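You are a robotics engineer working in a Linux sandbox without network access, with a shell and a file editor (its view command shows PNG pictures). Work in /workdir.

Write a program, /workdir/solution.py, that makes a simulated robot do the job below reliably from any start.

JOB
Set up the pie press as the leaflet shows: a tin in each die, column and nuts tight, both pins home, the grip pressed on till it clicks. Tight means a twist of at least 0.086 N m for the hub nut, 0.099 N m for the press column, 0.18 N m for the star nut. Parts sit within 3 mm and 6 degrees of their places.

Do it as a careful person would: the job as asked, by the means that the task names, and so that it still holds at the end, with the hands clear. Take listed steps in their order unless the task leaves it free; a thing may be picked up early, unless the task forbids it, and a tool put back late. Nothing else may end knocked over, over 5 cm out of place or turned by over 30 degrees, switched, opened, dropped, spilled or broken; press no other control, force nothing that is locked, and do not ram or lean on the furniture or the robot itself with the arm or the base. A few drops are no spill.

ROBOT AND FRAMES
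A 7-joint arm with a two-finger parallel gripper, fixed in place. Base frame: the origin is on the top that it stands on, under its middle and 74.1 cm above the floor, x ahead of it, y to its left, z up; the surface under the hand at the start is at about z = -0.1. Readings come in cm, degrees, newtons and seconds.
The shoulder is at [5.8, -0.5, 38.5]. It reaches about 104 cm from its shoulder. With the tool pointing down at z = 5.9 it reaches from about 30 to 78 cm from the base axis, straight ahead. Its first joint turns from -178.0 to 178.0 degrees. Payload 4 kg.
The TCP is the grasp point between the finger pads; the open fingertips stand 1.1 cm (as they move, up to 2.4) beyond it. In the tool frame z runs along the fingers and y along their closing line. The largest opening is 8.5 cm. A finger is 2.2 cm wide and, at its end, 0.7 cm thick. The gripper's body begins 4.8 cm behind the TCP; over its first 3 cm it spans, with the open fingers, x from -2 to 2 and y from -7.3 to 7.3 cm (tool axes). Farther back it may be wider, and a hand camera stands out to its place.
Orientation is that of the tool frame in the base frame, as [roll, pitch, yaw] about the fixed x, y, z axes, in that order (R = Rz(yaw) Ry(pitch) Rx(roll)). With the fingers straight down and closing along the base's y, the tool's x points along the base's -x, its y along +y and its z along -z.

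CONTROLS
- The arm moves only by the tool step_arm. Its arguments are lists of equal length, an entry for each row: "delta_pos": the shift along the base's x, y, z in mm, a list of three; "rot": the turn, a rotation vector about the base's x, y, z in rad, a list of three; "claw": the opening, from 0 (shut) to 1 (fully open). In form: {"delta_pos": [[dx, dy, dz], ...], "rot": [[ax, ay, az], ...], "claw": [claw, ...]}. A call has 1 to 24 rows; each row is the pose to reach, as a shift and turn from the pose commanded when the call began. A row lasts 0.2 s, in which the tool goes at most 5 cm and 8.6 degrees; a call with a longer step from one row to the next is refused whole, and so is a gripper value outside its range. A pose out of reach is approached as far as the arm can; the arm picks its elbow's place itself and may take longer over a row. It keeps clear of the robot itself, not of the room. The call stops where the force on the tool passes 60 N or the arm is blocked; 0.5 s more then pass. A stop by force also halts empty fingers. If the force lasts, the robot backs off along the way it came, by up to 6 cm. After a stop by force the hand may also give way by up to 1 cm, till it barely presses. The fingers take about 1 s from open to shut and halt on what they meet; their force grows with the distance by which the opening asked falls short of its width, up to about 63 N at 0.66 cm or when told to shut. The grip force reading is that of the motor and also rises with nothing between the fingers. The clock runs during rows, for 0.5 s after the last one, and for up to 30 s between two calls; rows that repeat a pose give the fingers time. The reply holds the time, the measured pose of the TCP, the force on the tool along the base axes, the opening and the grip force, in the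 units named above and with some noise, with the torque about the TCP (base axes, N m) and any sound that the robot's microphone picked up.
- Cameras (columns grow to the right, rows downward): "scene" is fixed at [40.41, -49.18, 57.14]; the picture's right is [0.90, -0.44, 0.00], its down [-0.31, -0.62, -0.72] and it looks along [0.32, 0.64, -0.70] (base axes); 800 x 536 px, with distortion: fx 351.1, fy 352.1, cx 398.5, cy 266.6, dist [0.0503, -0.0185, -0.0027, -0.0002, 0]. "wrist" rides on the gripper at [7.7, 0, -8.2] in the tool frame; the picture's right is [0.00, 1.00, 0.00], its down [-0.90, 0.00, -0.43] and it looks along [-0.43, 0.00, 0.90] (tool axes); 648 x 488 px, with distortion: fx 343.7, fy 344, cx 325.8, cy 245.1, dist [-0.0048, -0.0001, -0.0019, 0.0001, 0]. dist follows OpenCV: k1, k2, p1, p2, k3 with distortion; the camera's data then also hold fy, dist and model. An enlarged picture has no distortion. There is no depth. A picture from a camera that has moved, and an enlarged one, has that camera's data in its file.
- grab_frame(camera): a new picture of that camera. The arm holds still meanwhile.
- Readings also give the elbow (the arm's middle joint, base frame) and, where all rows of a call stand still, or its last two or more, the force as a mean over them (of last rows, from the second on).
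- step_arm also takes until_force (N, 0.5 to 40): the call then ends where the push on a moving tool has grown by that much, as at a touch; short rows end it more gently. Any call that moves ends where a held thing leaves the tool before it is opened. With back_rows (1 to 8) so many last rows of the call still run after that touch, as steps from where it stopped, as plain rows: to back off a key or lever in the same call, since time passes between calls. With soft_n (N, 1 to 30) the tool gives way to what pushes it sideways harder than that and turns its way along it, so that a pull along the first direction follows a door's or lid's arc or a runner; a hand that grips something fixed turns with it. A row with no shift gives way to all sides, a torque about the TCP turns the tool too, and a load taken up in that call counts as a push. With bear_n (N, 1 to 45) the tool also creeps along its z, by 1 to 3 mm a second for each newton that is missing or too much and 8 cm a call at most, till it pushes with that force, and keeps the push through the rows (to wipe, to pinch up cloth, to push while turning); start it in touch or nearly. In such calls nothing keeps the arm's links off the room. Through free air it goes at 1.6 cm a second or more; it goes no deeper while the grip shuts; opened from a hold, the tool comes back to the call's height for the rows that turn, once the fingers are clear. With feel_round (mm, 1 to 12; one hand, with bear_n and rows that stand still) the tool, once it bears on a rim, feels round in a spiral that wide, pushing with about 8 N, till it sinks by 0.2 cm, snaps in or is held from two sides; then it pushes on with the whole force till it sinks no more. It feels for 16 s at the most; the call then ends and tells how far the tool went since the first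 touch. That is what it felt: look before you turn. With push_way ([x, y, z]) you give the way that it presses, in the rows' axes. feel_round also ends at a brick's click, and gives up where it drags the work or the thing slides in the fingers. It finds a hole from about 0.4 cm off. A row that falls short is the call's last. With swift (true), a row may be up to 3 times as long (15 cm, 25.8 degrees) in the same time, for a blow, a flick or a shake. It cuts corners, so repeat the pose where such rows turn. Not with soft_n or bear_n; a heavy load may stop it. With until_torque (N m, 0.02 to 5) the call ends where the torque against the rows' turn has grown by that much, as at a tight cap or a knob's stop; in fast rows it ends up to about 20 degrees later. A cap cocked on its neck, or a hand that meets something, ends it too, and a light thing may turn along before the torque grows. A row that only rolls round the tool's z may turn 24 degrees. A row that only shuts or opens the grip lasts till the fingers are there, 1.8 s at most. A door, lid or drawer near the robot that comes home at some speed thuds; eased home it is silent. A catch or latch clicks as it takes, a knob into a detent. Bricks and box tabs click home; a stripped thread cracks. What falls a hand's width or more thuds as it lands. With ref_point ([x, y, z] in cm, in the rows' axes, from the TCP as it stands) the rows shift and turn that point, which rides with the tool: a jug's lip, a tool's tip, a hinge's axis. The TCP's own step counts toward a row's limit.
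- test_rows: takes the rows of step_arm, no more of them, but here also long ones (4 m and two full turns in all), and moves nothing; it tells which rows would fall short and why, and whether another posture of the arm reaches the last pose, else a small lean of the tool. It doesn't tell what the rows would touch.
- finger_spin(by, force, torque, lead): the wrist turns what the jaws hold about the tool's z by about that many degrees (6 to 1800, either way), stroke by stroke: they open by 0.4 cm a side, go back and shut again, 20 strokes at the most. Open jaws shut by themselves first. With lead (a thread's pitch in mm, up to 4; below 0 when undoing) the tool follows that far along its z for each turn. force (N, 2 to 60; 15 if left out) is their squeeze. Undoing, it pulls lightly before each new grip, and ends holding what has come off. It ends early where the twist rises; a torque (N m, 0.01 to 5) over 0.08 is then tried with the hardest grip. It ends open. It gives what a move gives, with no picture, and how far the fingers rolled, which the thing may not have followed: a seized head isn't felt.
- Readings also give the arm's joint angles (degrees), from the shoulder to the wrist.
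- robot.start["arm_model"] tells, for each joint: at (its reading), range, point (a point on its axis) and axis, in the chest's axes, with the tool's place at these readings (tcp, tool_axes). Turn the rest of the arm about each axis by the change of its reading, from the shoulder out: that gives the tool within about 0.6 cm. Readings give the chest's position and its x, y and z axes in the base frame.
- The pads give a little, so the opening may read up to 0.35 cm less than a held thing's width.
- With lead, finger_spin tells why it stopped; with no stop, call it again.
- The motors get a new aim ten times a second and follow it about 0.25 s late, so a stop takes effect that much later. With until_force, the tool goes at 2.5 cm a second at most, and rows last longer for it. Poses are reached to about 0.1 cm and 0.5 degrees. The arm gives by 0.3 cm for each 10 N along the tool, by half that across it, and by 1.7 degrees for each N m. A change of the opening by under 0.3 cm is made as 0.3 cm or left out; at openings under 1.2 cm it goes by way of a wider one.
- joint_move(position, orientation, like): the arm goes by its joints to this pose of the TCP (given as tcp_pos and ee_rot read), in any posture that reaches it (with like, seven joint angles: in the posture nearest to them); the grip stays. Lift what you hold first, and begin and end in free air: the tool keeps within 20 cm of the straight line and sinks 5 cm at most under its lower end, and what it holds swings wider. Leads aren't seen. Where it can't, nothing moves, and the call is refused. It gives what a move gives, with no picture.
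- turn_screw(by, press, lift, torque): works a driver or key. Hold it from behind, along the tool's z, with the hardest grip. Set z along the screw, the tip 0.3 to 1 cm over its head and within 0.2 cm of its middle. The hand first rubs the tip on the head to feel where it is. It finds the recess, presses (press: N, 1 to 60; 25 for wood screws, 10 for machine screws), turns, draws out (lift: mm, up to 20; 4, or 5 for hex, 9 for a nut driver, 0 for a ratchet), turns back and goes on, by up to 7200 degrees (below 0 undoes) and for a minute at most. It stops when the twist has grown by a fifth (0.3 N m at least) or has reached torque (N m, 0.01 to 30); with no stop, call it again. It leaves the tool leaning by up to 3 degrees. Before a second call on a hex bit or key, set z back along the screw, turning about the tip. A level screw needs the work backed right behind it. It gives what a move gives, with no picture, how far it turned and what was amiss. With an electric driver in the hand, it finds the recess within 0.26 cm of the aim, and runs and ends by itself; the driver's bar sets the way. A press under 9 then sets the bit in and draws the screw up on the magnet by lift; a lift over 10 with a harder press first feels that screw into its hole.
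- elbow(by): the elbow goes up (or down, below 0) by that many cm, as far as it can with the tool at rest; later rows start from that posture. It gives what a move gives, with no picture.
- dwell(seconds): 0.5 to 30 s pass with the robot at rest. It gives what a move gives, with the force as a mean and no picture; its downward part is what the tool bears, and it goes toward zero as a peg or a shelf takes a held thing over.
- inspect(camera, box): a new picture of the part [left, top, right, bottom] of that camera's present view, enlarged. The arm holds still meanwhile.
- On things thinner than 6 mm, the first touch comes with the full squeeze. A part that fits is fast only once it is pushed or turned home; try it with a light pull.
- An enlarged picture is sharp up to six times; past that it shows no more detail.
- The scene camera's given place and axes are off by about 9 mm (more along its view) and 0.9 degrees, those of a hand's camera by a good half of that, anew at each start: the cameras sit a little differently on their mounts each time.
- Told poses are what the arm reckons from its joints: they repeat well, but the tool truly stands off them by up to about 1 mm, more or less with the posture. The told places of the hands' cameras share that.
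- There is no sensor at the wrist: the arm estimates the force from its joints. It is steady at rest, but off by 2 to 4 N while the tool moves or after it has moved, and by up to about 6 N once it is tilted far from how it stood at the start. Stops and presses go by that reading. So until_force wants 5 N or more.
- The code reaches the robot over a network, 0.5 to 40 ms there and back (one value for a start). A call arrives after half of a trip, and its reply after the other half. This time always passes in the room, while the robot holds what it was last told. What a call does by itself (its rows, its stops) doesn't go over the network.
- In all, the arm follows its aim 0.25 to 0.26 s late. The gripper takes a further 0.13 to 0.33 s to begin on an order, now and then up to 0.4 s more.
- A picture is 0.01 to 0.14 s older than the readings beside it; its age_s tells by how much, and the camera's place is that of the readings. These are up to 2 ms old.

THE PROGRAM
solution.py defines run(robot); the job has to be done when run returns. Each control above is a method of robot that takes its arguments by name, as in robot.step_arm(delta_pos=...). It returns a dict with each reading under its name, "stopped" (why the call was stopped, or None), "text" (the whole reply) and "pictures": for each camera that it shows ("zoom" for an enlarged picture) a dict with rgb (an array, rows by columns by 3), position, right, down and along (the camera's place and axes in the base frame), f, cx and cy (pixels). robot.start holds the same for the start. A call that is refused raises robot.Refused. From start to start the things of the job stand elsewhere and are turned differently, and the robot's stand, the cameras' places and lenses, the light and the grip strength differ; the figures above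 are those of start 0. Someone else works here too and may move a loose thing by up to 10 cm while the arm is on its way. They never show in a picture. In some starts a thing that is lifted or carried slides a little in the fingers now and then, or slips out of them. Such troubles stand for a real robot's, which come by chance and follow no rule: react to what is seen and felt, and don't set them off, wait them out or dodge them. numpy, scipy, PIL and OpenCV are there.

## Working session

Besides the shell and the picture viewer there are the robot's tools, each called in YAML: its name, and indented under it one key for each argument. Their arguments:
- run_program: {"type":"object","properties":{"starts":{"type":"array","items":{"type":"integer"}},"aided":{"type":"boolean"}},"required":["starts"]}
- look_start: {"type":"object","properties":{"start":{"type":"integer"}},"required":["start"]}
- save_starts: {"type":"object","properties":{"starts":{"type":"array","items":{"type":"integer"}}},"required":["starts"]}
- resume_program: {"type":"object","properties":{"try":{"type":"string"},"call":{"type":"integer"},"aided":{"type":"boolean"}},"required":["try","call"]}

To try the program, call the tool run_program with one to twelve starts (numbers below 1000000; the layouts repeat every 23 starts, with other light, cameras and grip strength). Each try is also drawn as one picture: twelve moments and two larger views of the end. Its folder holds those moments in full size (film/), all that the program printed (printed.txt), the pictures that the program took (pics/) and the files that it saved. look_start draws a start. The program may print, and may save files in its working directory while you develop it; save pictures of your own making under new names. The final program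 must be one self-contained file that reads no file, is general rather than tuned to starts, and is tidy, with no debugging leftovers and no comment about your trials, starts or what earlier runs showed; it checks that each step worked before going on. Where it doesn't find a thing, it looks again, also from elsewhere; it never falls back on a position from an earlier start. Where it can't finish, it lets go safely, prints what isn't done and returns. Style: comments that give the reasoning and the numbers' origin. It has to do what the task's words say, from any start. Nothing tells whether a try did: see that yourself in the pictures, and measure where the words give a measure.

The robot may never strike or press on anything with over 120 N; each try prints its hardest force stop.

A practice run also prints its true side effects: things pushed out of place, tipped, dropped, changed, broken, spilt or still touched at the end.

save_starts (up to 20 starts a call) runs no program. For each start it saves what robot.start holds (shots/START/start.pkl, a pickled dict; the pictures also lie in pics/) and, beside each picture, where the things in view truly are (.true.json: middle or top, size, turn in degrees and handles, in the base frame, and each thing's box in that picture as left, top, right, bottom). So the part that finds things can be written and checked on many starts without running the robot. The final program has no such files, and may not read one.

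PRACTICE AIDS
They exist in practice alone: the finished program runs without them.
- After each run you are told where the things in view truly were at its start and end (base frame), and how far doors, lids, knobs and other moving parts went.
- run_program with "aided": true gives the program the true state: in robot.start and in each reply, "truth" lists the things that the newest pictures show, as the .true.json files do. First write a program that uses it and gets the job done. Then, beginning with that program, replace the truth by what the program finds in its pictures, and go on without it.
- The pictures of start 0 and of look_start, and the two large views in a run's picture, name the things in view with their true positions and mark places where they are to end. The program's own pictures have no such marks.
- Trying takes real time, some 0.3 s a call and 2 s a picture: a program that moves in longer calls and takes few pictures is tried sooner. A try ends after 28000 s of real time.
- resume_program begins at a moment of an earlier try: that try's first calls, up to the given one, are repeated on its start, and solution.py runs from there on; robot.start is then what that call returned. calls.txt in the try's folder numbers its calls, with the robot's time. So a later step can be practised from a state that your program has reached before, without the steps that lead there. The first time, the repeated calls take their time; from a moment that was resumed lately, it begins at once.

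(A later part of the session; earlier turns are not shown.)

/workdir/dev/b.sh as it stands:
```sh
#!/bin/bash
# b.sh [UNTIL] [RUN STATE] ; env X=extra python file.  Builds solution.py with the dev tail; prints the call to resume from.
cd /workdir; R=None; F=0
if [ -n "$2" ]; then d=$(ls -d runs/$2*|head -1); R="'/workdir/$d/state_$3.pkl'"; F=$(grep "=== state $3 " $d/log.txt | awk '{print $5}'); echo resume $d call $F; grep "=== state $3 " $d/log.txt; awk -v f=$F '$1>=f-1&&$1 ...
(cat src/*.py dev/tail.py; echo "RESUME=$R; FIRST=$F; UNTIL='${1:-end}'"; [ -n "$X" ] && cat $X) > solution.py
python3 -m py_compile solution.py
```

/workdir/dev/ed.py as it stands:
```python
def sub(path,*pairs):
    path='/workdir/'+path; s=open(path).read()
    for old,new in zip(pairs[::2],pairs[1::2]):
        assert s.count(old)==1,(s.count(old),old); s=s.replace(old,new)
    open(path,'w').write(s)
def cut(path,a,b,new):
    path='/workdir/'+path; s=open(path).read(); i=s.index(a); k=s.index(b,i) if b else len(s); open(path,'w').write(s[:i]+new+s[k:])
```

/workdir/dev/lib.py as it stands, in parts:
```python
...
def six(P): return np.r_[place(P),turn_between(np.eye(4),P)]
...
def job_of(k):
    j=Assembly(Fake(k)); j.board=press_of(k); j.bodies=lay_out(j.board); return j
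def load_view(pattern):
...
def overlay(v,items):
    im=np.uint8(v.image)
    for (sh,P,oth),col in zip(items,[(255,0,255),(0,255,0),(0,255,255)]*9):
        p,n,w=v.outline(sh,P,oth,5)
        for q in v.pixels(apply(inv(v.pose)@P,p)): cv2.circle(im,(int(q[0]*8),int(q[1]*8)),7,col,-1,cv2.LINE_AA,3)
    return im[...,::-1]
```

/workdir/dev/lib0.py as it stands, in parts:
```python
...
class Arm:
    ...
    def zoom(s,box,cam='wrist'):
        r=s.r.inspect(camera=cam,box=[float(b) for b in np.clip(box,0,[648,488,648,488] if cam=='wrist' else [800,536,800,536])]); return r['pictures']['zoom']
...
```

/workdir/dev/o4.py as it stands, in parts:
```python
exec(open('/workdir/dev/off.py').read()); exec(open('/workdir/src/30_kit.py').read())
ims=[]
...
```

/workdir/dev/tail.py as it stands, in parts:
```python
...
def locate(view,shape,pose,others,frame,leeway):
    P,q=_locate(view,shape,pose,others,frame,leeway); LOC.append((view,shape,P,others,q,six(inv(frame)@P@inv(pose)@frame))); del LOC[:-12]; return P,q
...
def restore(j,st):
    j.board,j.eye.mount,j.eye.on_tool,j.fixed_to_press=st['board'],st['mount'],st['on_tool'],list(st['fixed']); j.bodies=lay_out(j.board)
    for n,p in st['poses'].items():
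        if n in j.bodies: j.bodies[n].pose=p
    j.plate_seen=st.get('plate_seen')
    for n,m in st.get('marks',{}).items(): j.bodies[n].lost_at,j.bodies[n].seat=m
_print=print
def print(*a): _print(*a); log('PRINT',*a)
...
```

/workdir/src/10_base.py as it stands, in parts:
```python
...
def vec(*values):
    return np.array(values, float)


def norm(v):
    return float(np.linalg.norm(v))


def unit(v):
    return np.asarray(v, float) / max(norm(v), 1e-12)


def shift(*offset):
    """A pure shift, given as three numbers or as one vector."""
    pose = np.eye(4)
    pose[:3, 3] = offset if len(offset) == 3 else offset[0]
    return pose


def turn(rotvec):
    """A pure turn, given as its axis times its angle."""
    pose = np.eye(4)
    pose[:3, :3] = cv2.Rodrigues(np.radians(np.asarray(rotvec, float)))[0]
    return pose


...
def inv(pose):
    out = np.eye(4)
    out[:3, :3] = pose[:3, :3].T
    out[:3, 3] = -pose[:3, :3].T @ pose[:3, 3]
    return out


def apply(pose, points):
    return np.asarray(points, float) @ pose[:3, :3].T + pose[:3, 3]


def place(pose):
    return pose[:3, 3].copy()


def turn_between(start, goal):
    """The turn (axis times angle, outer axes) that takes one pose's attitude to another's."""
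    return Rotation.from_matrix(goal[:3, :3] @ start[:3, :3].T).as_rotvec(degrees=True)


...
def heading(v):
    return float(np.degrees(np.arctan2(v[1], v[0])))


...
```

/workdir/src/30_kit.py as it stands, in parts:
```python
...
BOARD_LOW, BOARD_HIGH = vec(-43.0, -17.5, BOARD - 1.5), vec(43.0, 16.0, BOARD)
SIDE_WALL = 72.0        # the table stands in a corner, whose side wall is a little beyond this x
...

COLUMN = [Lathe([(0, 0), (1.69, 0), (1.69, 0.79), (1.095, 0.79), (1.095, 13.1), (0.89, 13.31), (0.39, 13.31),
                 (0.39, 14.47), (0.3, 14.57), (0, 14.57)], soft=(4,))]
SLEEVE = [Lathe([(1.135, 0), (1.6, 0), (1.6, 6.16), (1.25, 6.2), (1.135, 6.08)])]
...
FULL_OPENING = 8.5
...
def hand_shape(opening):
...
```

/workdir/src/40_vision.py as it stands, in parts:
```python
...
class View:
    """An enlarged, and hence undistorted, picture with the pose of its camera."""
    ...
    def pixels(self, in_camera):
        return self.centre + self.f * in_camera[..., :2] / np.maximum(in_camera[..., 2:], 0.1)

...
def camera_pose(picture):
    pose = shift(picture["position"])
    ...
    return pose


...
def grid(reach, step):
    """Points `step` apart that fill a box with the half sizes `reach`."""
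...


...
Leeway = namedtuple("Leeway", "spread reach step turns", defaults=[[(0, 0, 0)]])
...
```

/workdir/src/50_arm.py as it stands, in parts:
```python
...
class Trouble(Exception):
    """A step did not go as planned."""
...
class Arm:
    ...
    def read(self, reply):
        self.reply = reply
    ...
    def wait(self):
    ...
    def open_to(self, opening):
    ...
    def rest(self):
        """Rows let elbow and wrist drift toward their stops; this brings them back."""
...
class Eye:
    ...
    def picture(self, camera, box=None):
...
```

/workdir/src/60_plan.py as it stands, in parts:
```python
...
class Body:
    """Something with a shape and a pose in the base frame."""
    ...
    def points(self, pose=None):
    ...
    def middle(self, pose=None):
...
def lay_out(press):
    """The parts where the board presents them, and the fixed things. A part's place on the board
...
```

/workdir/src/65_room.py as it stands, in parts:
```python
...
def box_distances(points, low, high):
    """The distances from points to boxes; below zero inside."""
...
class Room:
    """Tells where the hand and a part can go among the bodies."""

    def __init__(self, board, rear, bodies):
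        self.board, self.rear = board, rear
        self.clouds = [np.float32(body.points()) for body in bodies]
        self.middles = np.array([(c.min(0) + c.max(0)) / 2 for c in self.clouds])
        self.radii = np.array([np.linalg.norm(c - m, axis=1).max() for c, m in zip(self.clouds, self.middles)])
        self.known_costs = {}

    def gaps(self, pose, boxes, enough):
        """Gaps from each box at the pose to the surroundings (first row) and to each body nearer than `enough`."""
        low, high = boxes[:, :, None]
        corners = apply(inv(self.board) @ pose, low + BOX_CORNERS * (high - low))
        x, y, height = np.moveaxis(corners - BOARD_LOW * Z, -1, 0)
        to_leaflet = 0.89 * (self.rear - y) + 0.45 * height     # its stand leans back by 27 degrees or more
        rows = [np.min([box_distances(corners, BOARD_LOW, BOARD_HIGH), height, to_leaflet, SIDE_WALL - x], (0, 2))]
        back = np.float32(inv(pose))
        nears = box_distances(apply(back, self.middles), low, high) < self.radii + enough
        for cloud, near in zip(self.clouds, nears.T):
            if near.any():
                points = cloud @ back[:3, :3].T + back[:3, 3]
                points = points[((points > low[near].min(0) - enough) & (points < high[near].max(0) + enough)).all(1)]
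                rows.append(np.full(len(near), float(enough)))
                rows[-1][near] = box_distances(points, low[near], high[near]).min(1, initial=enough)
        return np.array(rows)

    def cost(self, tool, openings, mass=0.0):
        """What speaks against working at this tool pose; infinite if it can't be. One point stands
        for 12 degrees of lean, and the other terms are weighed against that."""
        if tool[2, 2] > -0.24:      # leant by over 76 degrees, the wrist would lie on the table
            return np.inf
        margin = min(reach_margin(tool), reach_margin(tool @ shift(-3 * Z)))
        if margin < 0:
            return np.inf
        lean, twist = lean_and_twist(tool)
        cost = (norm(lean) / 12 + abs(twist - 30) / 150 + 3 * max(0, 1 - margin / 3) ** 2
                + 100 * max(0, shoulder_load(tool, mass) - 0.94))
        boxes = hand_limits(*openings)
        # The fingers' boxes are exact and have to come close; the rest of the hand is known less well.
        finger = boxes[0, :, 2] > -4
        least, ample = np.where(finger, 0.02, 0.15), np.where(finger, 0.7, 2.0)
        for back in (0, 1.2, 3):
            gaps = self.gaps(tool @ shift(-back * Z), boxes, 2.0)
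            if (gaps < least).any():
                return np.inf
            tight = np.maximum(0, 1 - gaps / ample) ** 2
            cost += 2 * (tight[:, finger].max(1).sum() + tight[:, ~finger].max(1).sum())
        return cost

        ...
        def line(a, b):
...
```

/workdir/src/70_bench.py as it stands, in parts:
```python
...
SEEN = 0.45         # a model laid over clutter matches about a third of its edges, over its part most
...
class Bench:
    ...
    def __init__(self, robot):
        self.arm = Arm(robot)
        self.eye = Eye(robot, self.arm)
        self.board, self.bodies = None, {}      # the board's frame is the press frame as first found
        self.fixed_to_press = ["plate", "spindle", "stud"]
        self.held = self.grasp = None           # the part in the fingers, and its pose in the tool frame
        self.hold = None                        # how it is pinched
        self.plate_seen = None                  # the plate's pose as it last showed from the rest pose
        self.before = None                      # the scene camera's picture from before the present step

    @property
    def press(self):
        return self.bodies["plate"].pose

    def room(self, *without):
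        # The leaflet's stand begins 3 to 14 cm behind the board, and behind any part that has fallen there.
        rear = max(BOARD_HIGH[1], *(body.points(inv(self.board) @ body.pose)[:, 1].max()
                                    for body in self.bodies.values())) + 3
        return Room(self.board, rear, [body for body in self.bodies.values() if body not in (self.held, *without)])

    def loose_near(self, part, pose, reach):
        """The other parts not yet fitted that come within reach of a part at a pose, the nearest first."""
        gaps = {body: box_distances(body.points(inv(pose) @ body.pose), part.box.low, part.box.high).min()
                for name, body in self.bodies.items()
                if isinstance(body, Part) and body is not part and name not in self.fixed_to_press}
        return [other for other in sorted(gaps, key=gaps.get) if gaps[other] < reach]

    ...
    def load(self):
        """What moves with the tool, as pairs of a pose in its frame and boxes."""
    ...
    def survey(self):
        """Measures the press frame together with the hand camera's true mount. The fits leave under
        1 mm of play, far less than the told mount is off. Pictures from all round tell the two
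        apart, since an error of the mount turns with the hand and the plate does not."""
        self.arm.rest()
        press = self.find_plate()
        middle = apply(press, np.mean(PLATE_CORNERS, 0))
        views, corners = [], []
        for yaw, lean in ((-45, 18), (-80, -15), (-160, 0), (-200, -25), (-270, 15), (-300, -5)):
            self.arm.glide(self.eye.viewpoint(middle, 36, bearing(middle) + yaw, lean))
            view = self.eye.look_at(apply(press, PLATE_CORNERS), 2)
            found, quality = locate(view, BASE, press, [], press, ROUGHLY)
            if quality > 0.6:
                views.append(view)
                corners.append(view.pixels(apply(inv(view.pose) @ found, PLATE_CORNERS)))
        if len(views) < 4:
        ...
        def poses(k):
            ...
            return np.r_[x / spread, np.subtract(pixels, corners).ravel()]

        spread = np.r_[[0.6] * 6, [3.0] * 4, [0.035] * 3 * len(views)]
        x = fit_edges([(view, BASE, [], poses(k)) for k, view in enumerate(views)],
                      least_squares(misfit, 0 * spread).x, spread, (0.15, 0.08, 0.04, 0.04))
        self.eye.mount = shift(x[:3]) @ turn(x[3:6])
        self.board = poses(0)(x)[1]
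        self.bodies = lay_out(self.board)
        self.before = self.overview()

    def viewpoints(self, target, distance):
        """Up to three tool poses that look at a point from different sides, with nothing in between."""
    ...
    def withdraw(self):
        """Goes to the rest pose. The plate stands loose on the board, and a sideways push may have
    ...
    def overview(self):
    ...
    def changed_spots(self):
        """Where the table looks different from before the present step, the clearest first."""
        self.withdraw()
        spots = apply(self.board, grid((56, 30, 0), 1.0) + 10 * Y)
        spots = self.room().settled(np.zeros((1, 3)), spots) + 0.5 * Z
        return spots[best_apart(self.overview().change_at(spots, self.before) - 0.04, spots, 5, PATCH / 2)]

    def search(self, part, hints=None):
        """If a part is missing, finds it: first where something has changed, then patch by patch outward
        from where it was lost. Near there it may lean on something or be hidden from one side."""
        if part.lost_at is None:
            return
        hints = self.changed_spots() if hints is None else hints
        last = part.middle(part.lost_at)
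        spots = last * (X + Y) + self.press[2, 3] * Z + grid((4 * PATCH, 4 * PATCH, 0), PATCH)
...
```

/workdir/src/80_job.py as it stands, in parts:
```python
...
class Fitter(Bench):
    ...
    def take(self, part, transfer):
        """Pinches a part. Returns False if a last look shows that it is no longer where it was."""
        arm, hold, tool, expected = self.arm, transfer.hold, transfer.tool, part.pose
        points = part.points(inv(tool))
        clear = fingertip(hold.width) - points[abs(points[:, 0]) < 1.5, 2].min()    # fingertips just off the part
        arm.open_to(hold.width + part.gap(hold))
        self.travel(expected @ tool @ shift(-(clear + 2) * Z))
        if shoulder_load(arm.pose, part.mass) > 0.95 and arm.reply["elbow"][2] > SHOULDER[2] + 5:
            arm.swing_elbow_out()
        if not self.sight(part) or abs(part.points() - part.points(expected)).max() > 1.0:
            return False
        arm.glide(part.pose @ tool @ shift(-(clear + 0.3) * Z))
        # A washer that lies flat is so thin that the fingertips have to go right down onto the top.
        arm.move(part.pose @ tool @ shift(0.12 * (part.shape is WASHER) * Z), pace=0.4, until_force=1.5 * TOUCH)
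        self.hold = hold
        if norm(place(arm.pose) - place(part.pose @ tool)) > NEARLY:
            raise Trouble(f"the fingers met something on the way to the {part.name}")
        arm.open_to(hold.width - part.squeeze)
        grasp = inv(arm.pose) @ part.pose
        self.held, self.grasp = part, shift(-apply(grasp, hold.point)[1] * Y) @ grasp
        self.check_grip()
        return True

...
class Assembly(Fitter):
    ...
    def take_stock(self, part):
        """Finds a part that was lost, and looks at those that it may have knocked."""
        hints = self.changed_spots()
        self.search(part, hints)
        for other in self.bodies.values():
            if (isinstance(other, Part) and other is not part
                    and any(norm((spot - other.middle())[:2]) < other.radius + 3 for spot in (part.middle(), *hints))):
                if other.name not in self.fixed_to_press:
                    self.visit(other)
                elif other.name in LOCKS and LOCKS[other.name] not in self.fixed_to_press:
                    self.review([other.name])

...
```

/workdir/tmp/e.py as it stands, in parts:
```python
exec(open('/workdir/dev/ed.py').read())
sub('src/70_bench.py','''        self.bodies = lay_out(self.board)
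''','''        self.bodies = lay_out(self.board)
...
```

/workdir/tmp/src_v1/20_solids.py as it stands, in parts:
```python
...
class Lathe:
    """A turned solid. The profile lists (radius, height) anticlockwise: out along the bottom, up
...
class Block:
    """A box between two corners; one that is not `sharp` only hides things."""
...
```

View /workdir/tmp/v.png

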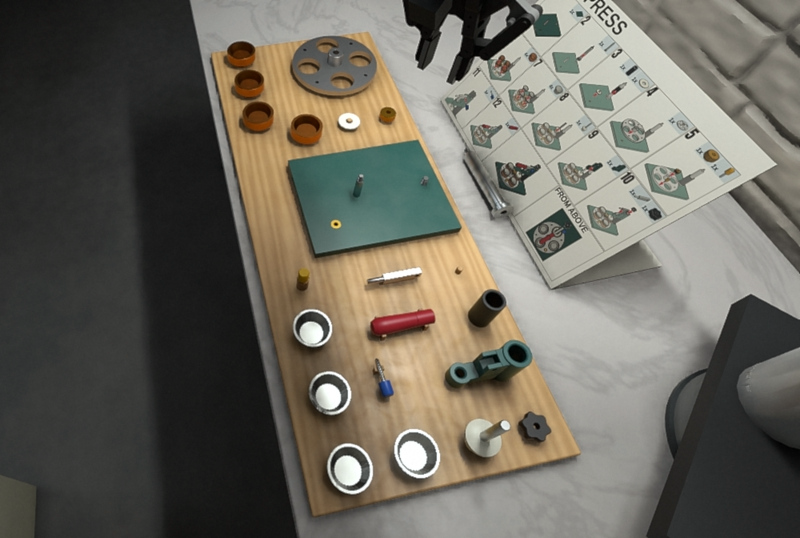

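View /workdir/runs/029_start139/pics/005_zoom.png

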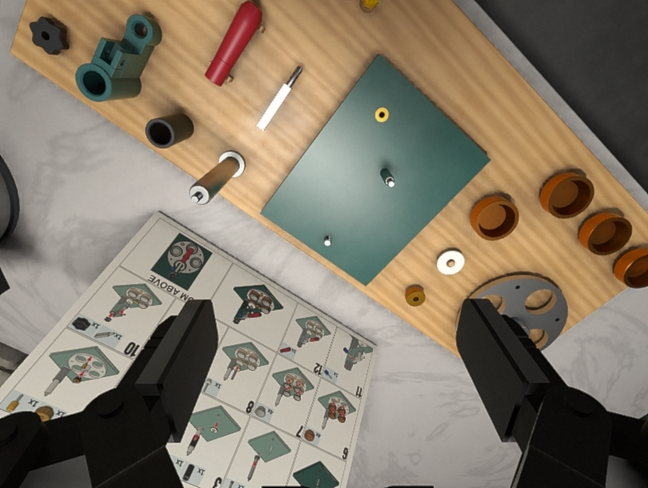

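```bash
cd /workdir && cat >> dev/lib.py <<'E'
def pic_view(d,k=0):
    """k-th zoom picture of a run, with the surveyed mount; returns view and board"""
    f=sorted(glob.glob(d+'/pics/*zoom.json'))[k]; c=json.load(open(f)); st=pickle.load(open(d+'/state_survey.pkl','rb'))[0]
    c['rgb']=cv2.imread(f[:-4]+'png')[...,::-1]
    return View(c,st['mount'],(hand_shape(8.5),camera_pose(c)@inv(st['on_tool']))),st['board']
E
cat > tmp/a2.py <<'E'
exec(open('/workdir/dev/lib.py').read())
w,B=pic_view('/workdir/runs/029_start139'); s,_,j=load_view('029*139/v003*')
def ray(v,p):
    P=inv(B)@v.pose; return place(P),P[:3,:3]@unit(np.r_[(vec(*p)-v.centre)/v.f,1])
def onz(v,p,z=-3.25):
    o,d=ray(v,p); return o+d*(z-o[2])/d[2]
def tri(a,b):
    (o1,d1),(o2,d2)=ray(w,a),ray(s,b); t=np.linalg.lstsq(np.c_[d1,-d2],o2-o1,rcond=None)[0]; return o1+t[0]*d1,o2+t[1]*d2
a,b=onz(w,(158,211)),onz(w,(377,345)); print(a,b,norm(a-b),onz(s,(551,289)),onz(s,(442,96)))
print(tri((118,266),(604,250)),tri((68,327),(665,212)))
F=shift((a+b)/2)@turn(heading(a-b)*Z)
ims=[]
for lean in (25,30,35):
    L=B@F@turn((90-lean)*X)
    xs,ys=np.meshgrid(np.arange(-22,22,.08),np.arange(32,-2,-.08))
    at=np.float32(w.pixels(apply(inv(w.pose)@L,np.dstack([xs,ys,0*xs]))))
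    im=np.uint8(cv2.remap(w.image,at[...,0],at[...,1],cv2.INTER_CUBIC).clip(0,255))[...,::-1].copy()
    for x in range(-20,21,5): cv2.line(im,(int((x+22)/.08),415),(int((x+22)/.08),425),(0,0,255))
    for y in range(0,31,5): cv2.line(im,(0,int((32-y)/.08)),(10,int((32-y)/.08)),(0,0,255))
    ims.append(im)
cv2.imwrite('/workdir/tmp/v.png',np.hstack(ims))
E
python3 tmp/a2.py
```

```text
[20.94 24.61 -3.25] [-20.98  24.02  -3.25] 41.92698026690577 [22.53 25.85 -3.25] [-20.03  24.98  -3.25]
(array([20.54, 31.24,  3.14]), array([20.5 , 31.81,  3.63])) (array([20.2 , 35.35, 11.44]), array([20.05, 35.87, 12.06]))
```

View /workdir/tmp/v.png

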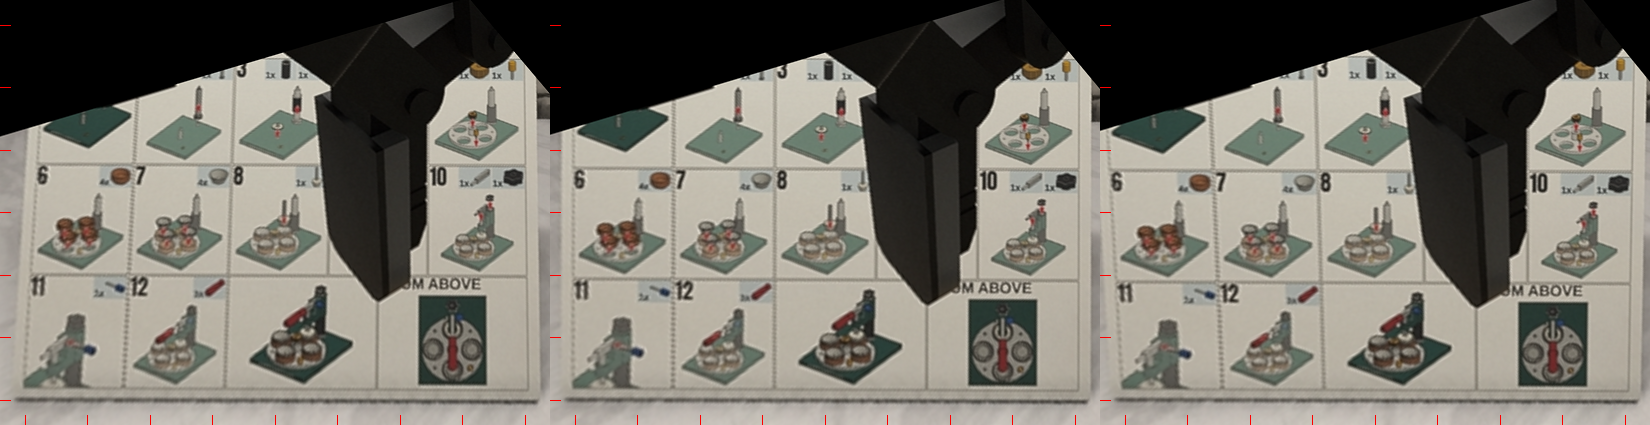

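```bash
cd /workdir && python3 - <<'E'
exec(open('dev/ed.py').read())
sub('src/30_kit.py',"""
COLUMN = [Lathe(""","""
# The leaflet is an A3 card that leans back by 30 degrees. Its origin is the middle of its foot.
LEAFLET = [Block((-21, 0, -0.3), (21, 29.7, 0), turn(60 * X))]
PRINT = [Block((left, low, 0), (right, high, 0), turn(60 * X)) for left, low, right, high in (
    (-20.2, 0.8, 20.2, 9.6), (-20.2, 18.4, 20.2, 27.2), (-12.1, 0.8, -4.05, 27.2), (4.05, 9.6, 12.1, 27.2),
    (11.5, 1.1, 17.0, 8.1))]

COLUMN = [Lathe(""")
E
cat > tmp/a3.py <<'E'
exec(open('/workdir/dev/lib.py').read())
L=Leeway((12,12,0,0,0,20),(10,8,0),0.5,grid((0,0,21),1.5))
ims=[]
for d in sorted(glob.glob('/workdir/runs/02[78]*')):
    v,B=pic_view(d); g=B@shift(0,26,BOARD_LOW[2]); t=time.time()
    P,q=locate(v,LEAFLET+PRINT,g,[],g,L); print(d[-3:],round(q,2),six(inv(B)@P)[[0,1,5]],round(time.time()-t,1),end=' | ')
    ims.append(cv2.resize(overlay(v,[(LEAFLET+PRINT,P,[])])[150:,:450],(270,203),interpolation=cv2.INTER_AREA))
cv2.imwrite('/workdir/tmp/v.png',np.vstack([np.hstack(ims[i:i+6]) for i in range(0,24,6)]))
E
python3 tmp/a3.py
```

```text
124 0.79 [-4.97 25.76  1.22] 1.8 | 125 0.82 [-6.88 21.15 -6.04] 1.7 | 126 0.83 [ 0.04 26.06  0.43] 1.3 | 127 0.82 [-8.51 22.31 -1.83] 1.8 | 128 0.8 [-1.15 25.78  9.29] 1.7 | 129 0.71 [-0.24 25.02 16.09] 1.6 | 130 0.81 [ 6.11 20.57  2.52] 1.9 | 131 0.74 [-0.94 26.43  3.22] 1.6 | 132 0.84 [ -4.35  25.54 -13.42] 2.0 | 133 0.71 [-4.54 19.54 -0.05] 1.8 | 134 0.84 [  0.46  25.68 -16.15] 1.8 | 135 0.74 [-8.84 25.93 -7.26] 1.7 | 136 0.7 [-3.35 26.41  1.85] 1.9 | 137 0.81 [-1.08 24.22 -2.89] 1.7 | 138 0.72 [ 5.72 26.43 20.  ] 1.7 | 139 0.81 [ 0.19 24.61  0.53] 1.9 | 140 0.71 [-8.74 22.26 -4.23] 1.9 | 141 0.81 [ 0.06 24.29 10.72] 1.5 | 142 0.82 [ 0.48 25.5   6.41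] 2.0 | 143 0.72 [-6.48 25.58 11.15] 2.2 | 144 0.82 [  2.61  24.03 -14.61] 1.9 | 145 0.81 [ -9.8   25.23 -15.1 ] 1.5 | 146 0.81 [ -1.25  26.29 -18.31] 1.7 | 147 0.82 [-4.92 25.67  1.36] 1.8 | 
```

View /workdir/tmp/v.png

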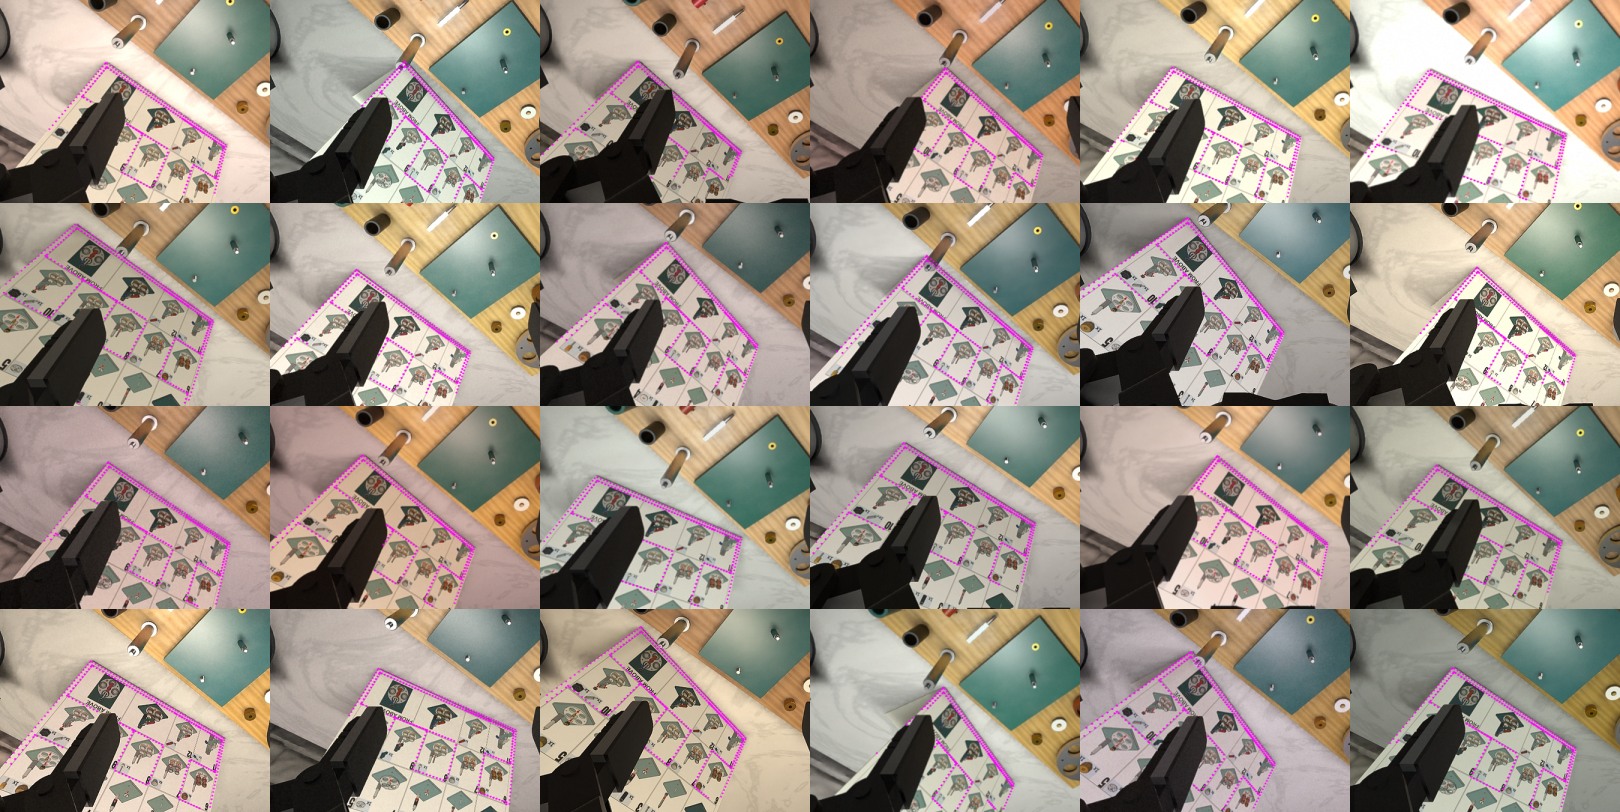

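```bash
cd /workdir && python3 - <<'E'
exec(open('dev/ed.py').read())
sub('src/65_room.py',
'''among the bodies."""

    def __init__(self, board, rear, bodies):
        self.board, self.rear = board, rear
''','''among the bodies. The hand keeps in front of the
    board's y = `rear`, and away from the `blocked` tool poses."""

    def __init__(self, board, bodies, rear, blocked):
        self.board, self.rear, self.blocked = board, rear, blocked
''',
"""        to_leaflet = 0.89 * (self.rear - y) + 0.45 * height     # its stand leans back by 27 degrees or more
        rows = [np.min([box_distances(corners, BOARD_LOW, BOARD_HIGH), height, to_leaflet, SIDE_WALL - x], (0, 2))]
""","""        to_rear = 0.89 * (self.rear - y) + 0.45 * height    # that limit leans back much as the leaflet does
        rows = [np.min([box_distances(corners, BOARD_LOW, BOARD_HIGH), height, to_rear, SIDE_WALL - x], (0, 2))]
""",
"""        if margin < 0:
            return np.inf
        lean, twist""","""        if margin < 0 or any(norm(place(tool) - place(pose)) < 1 and norm(turn_between(tool, pose)) < 25
                             for pose in self.blocked):
            return np.inf
        lean, twist""")
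sub('src/70_bench.py',
"""        self.before = None                      # the scene camera's picture from before the present step
""","""        self.before = None                      # the scene camera's picture from before the present step
        self.blocked = []                       # tool poses that the fingers failed to reach in this step
""",
"""        # The leaflet's stand begins 3 to 14 cm behind the board, and behind any part that has fallen there.
        rear = max(BOARD_HIGH[1], *(body.points(inv(self.board) @ body.pose)[:, 1].max()
                                    for body in self.bodies.values())) + 3
        return Room(self.board, rear, [body for body in self.bodies.values() if body not in (self.held, *without)])
""","""        # Behind the board are the robot's own stand and a wall; the hand goes there only after a fallen part.
        rear = max(BOARD_HIGH[1], *(part.points(inv(self.board) @ part.pose)[:, 1].max() for part in self.parts)) + 3
        bodies = [body for body in self.bodies.values() if body not in (self.held, *without)]
        return Room(self.board, bodies, rear, self.blocked)
""",
"""    def room(self""","""    @property
    def parts(self):
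        return [body for body in self.bodies.values() if isinstance(body, Part)]

    def room(self""",
"""        gaps = {body: box_distances(body.points(inv(pose) @ body.pose), part.box.low, part.box.high).min()
                for name, body in self.bodies.items()
                if isinstance(body, Part) and body is not part and name not in self.fixed_to_press}
""","""        gaps = {other: box_distances(other.points(inv(pose) @ other.pose), part.box.low, part.box.high).min()
                for other in self.parts if other is not part and other.name not in self.fixed_to_press}
""",
"""        self.before = self.overview()

""",'''        self.withdraw()
        self.find_leaflet()

    def find_leaflet(self):
        """It stands somewhere behind the board, where a part that rolls off comes to lie against it."""
        behind = self.board @ shift(0, BOARD_HIGH[1] + 8, BOARD_LOW[2])
        anywhere = Leeway((12, 12, 0, 0, 0, 20), (12, 6, 0), 0.5, grid((0, 0, 24), 1.5))
        found, quality = locate(self.eye.picture("wrist"), LEAFLET + PRINT, behind, [], behind, anywhere)
        if quality > SEEN:
            self.bodies["leaflet"] = Body("leaflet", LEAFLET, found)

''',
"""        self.arm.rest()
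        self.arm.wait()
""","""        self.arm.rest()
        self.arm.open_to(FULL_OPENING)
        self.arm.wait()
""")
sub('src/80_job.py',
"""            raise Trouble(f"the fingers met something""","""            self.blocked.append(part.pose @ tool)
            part.lost_at = part.pose
            raise Trouble(f"the fingers met something""",
"self.before = self.overview()","self.before, self.blocked = self.overview(), []",
"""        for other in self.bodies.values():
            if (isinstance(other, Part) and other is not part
                    and any(norm((spot - other.middle())[:2]) < other.radius + 3 for spot in (part.middle(), *hints))):
""","""        for other in self.parts:
            apart = min(norm((spot - other.middle())[:2]) for spot in (part.middle(), *hints))
            if other is not part and apart < other.radius + 3:
""")
sub('dev/tail.py',"""    j.plate_seen=st.get""","""    if 'leaflet' in st['poses']: j.bodies['leaflet']=Body('leaflet',LEAFLET,st['poses']['leaflet'])
    j.plate_seen=st.get""")
sub('dev/lib.py',"""    for n,m in st.get('marks'""","""    if 'leaflet' in st['poses']: j.bodies['leaflet']=Body('leaflet',LEAFLET,st['poses']['leaflet'])
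    for n,m in st.get('marks'""",
"j.bodies=lay_out(j.board); return j","j.bodies=lay_out(j.board); j.bodies['leaflet']=Body('leaflet',LEAFLET,j.board@shift(-4.5,19.5,-3.25)); return j")
E
cat dev/sim.py dev/p2.py; timeout 500 python3 dev/p2.py 1 2>&1 | tail -30 | cut -c1-400
```

```text
# kinematic stand-in for the robot, with perfect sight: exercises planning only
exec(open('/workdir/dev/lib.py').read())
class Kin(Fake):
    class Refused(Exception): pass
    def __init__(s,k):
        super().__init__(k); s.P=REST.copy(); s.w=8.5; s.t=0; s.rows=[]
    def rep(s,**k): return dict(dict(tcp_pos=place(s.P),ee_rot=Rotation.from_matrix(s.P[:3,:3]).as_euler('xyz',degrees=True),width=s.w,stopped=None,text='',heard='snap',elbow=[0,0,0],force=[0,0,0],**{'joint angles':[0]*7}),**k)
    def step_arm(s,delta_pos,rot,claw,**o):
        P0=s.P
        for d,r in zip(delta_pos,rot):
            P=shift(np.array(d)/10)@turn_about(place(P0),np.degrees(r))@P0
            assert norm(place(P)-place(s.P))<5.01 and norm(turn_between(s.P,P))<8.6,'long row'
            s.P=P; s.rows.append(P); s.t+=.2
        s.t+=.5; s.w=claw[-1]*8.5; return s.rep()
    def joint_move(s,position,orientation,like):
        s.P=shift(position); s.P[:3,:3]=Rotation.from_euler('xyz',orientation,degrees=True).as_matrix(); return s.rep()
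    def finger_spin(s,**k): return s.rep(stopped='torque asked')
def sim_job(k):
    j=Assembly(Kin(k)); j.board=press_of(k); j.bodies=lay_out(j.board); j.arm.rest()
    j.check_grip=j.overview=lambda:0; j.measure=lambda part,pose,*a:pose
    def wd():
        try: j.travel(REST)
        except Trouble as e: j.out.append('(rest: %s)'%e)
        j.arm.rest()
    j.withdraw=wd
    off=j.offer; j.offer=lambda g,d,gs:off(g,d,[])
    tk=j.take; j.out=[]
    def take(part,tr):
        l,t=lean_and_twist(part.pose@tr.tool); l2,_=lean_and_twist(tr.end@tr.tool); j.out.append(f'{part.name}:h{part.holds.index(tr.hold)} l{norm(l):.0f}>{norm(l2):.0f} t{t:.0f} c{tr.cost:.0f}'); return tk(part,tr)
    j.take=take
    def search(part):
        if part.lost_at is not None:
            j.out.append('drag'); part.pose=shift(j.room(part).settled(part.points(part.lost_at),np.zeros((1,3)))[0])@part.lost_at; part.lost_at=None
    j.search=search
    return j
exec(open('/workdir/dev/sim.py').read())
for k in map(int,sys.argv[1:]):
    j=sim_job(k); t=time.time()
    try:
        j.assemble()
    except Trouble as e: j.out.append('FAIL '+str(e))
    print(k,round(time.time()-t),'t',round(j.arm.robot.t),'margin',round(min(map(reach_margin,j.arm.robot.rows)),1),', '.join(o for o in j.out if 'h0 l0' not in o),flush=True)
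1 28 t 590 margin 1.5 turntable:h0 l55>55 t-2 c13, die 1:h0 l10>10 t106 c3, die 2:h0 l20>20 t3 c5, die 3:h0 l35>35 t-3 c11, die 4:h0 l55>55 t-0 c17, star nut:h0 l5>5 t40 c2
```

```bash
cd /workdir && python3 - <<'E'
exec(open('dev/ed.py').read())
sub('src/70_bench.py',"""        self.find_leaflet()
""","""        self.find_leaflet()
        self.before = self.overview()
""")
sub('dev/sim.py',"j.bodies=lay_out(j.board); j.arm.rest()","j.bodies=lay_out(j.board); j.arm.rest(); j.bodies['leaflet']=Body('leaflet',LEAFLET,j.board@shift(-4.5,19.5,-3.25))")
E
timeout 500 python3 dev/p2.py 1 2 5 2>&1 | tail -30 | cut -c1-400; X=dev/drop.py dev/b.sh
```

```text
1 32 t 590 margin 1.5 turntable:h0 l55>55 t-2 c13, die 1:h0 l10>10 t106 c3, die 2:h0 l20>20 t3 c5, die 3:h0 l35>35 t-3 c11, die 4:h0 l55>55 t-0 c17, star nut:h0 l5>5 t40 c2
2 28 t 584 margin 1.7 turntable:h0 l55>55 t-3 c14, die 1:h0 l10>10 t125 c3, die 2:h0 l25>25 t3 c6, die 3:h0 l40>40 t-4 c13, die 4:h0 l60>60 t-1 c19
5 29 t 583 margin 2.3 turntable:h0 l55>55 t-5 c13, die 1:h0 l10>10 t123 c3, die 2:h0 l25>25 t0 c6, die 3:h0 l35>35 t4 c13, die 4:h0 l60>60 t-3 c18
```

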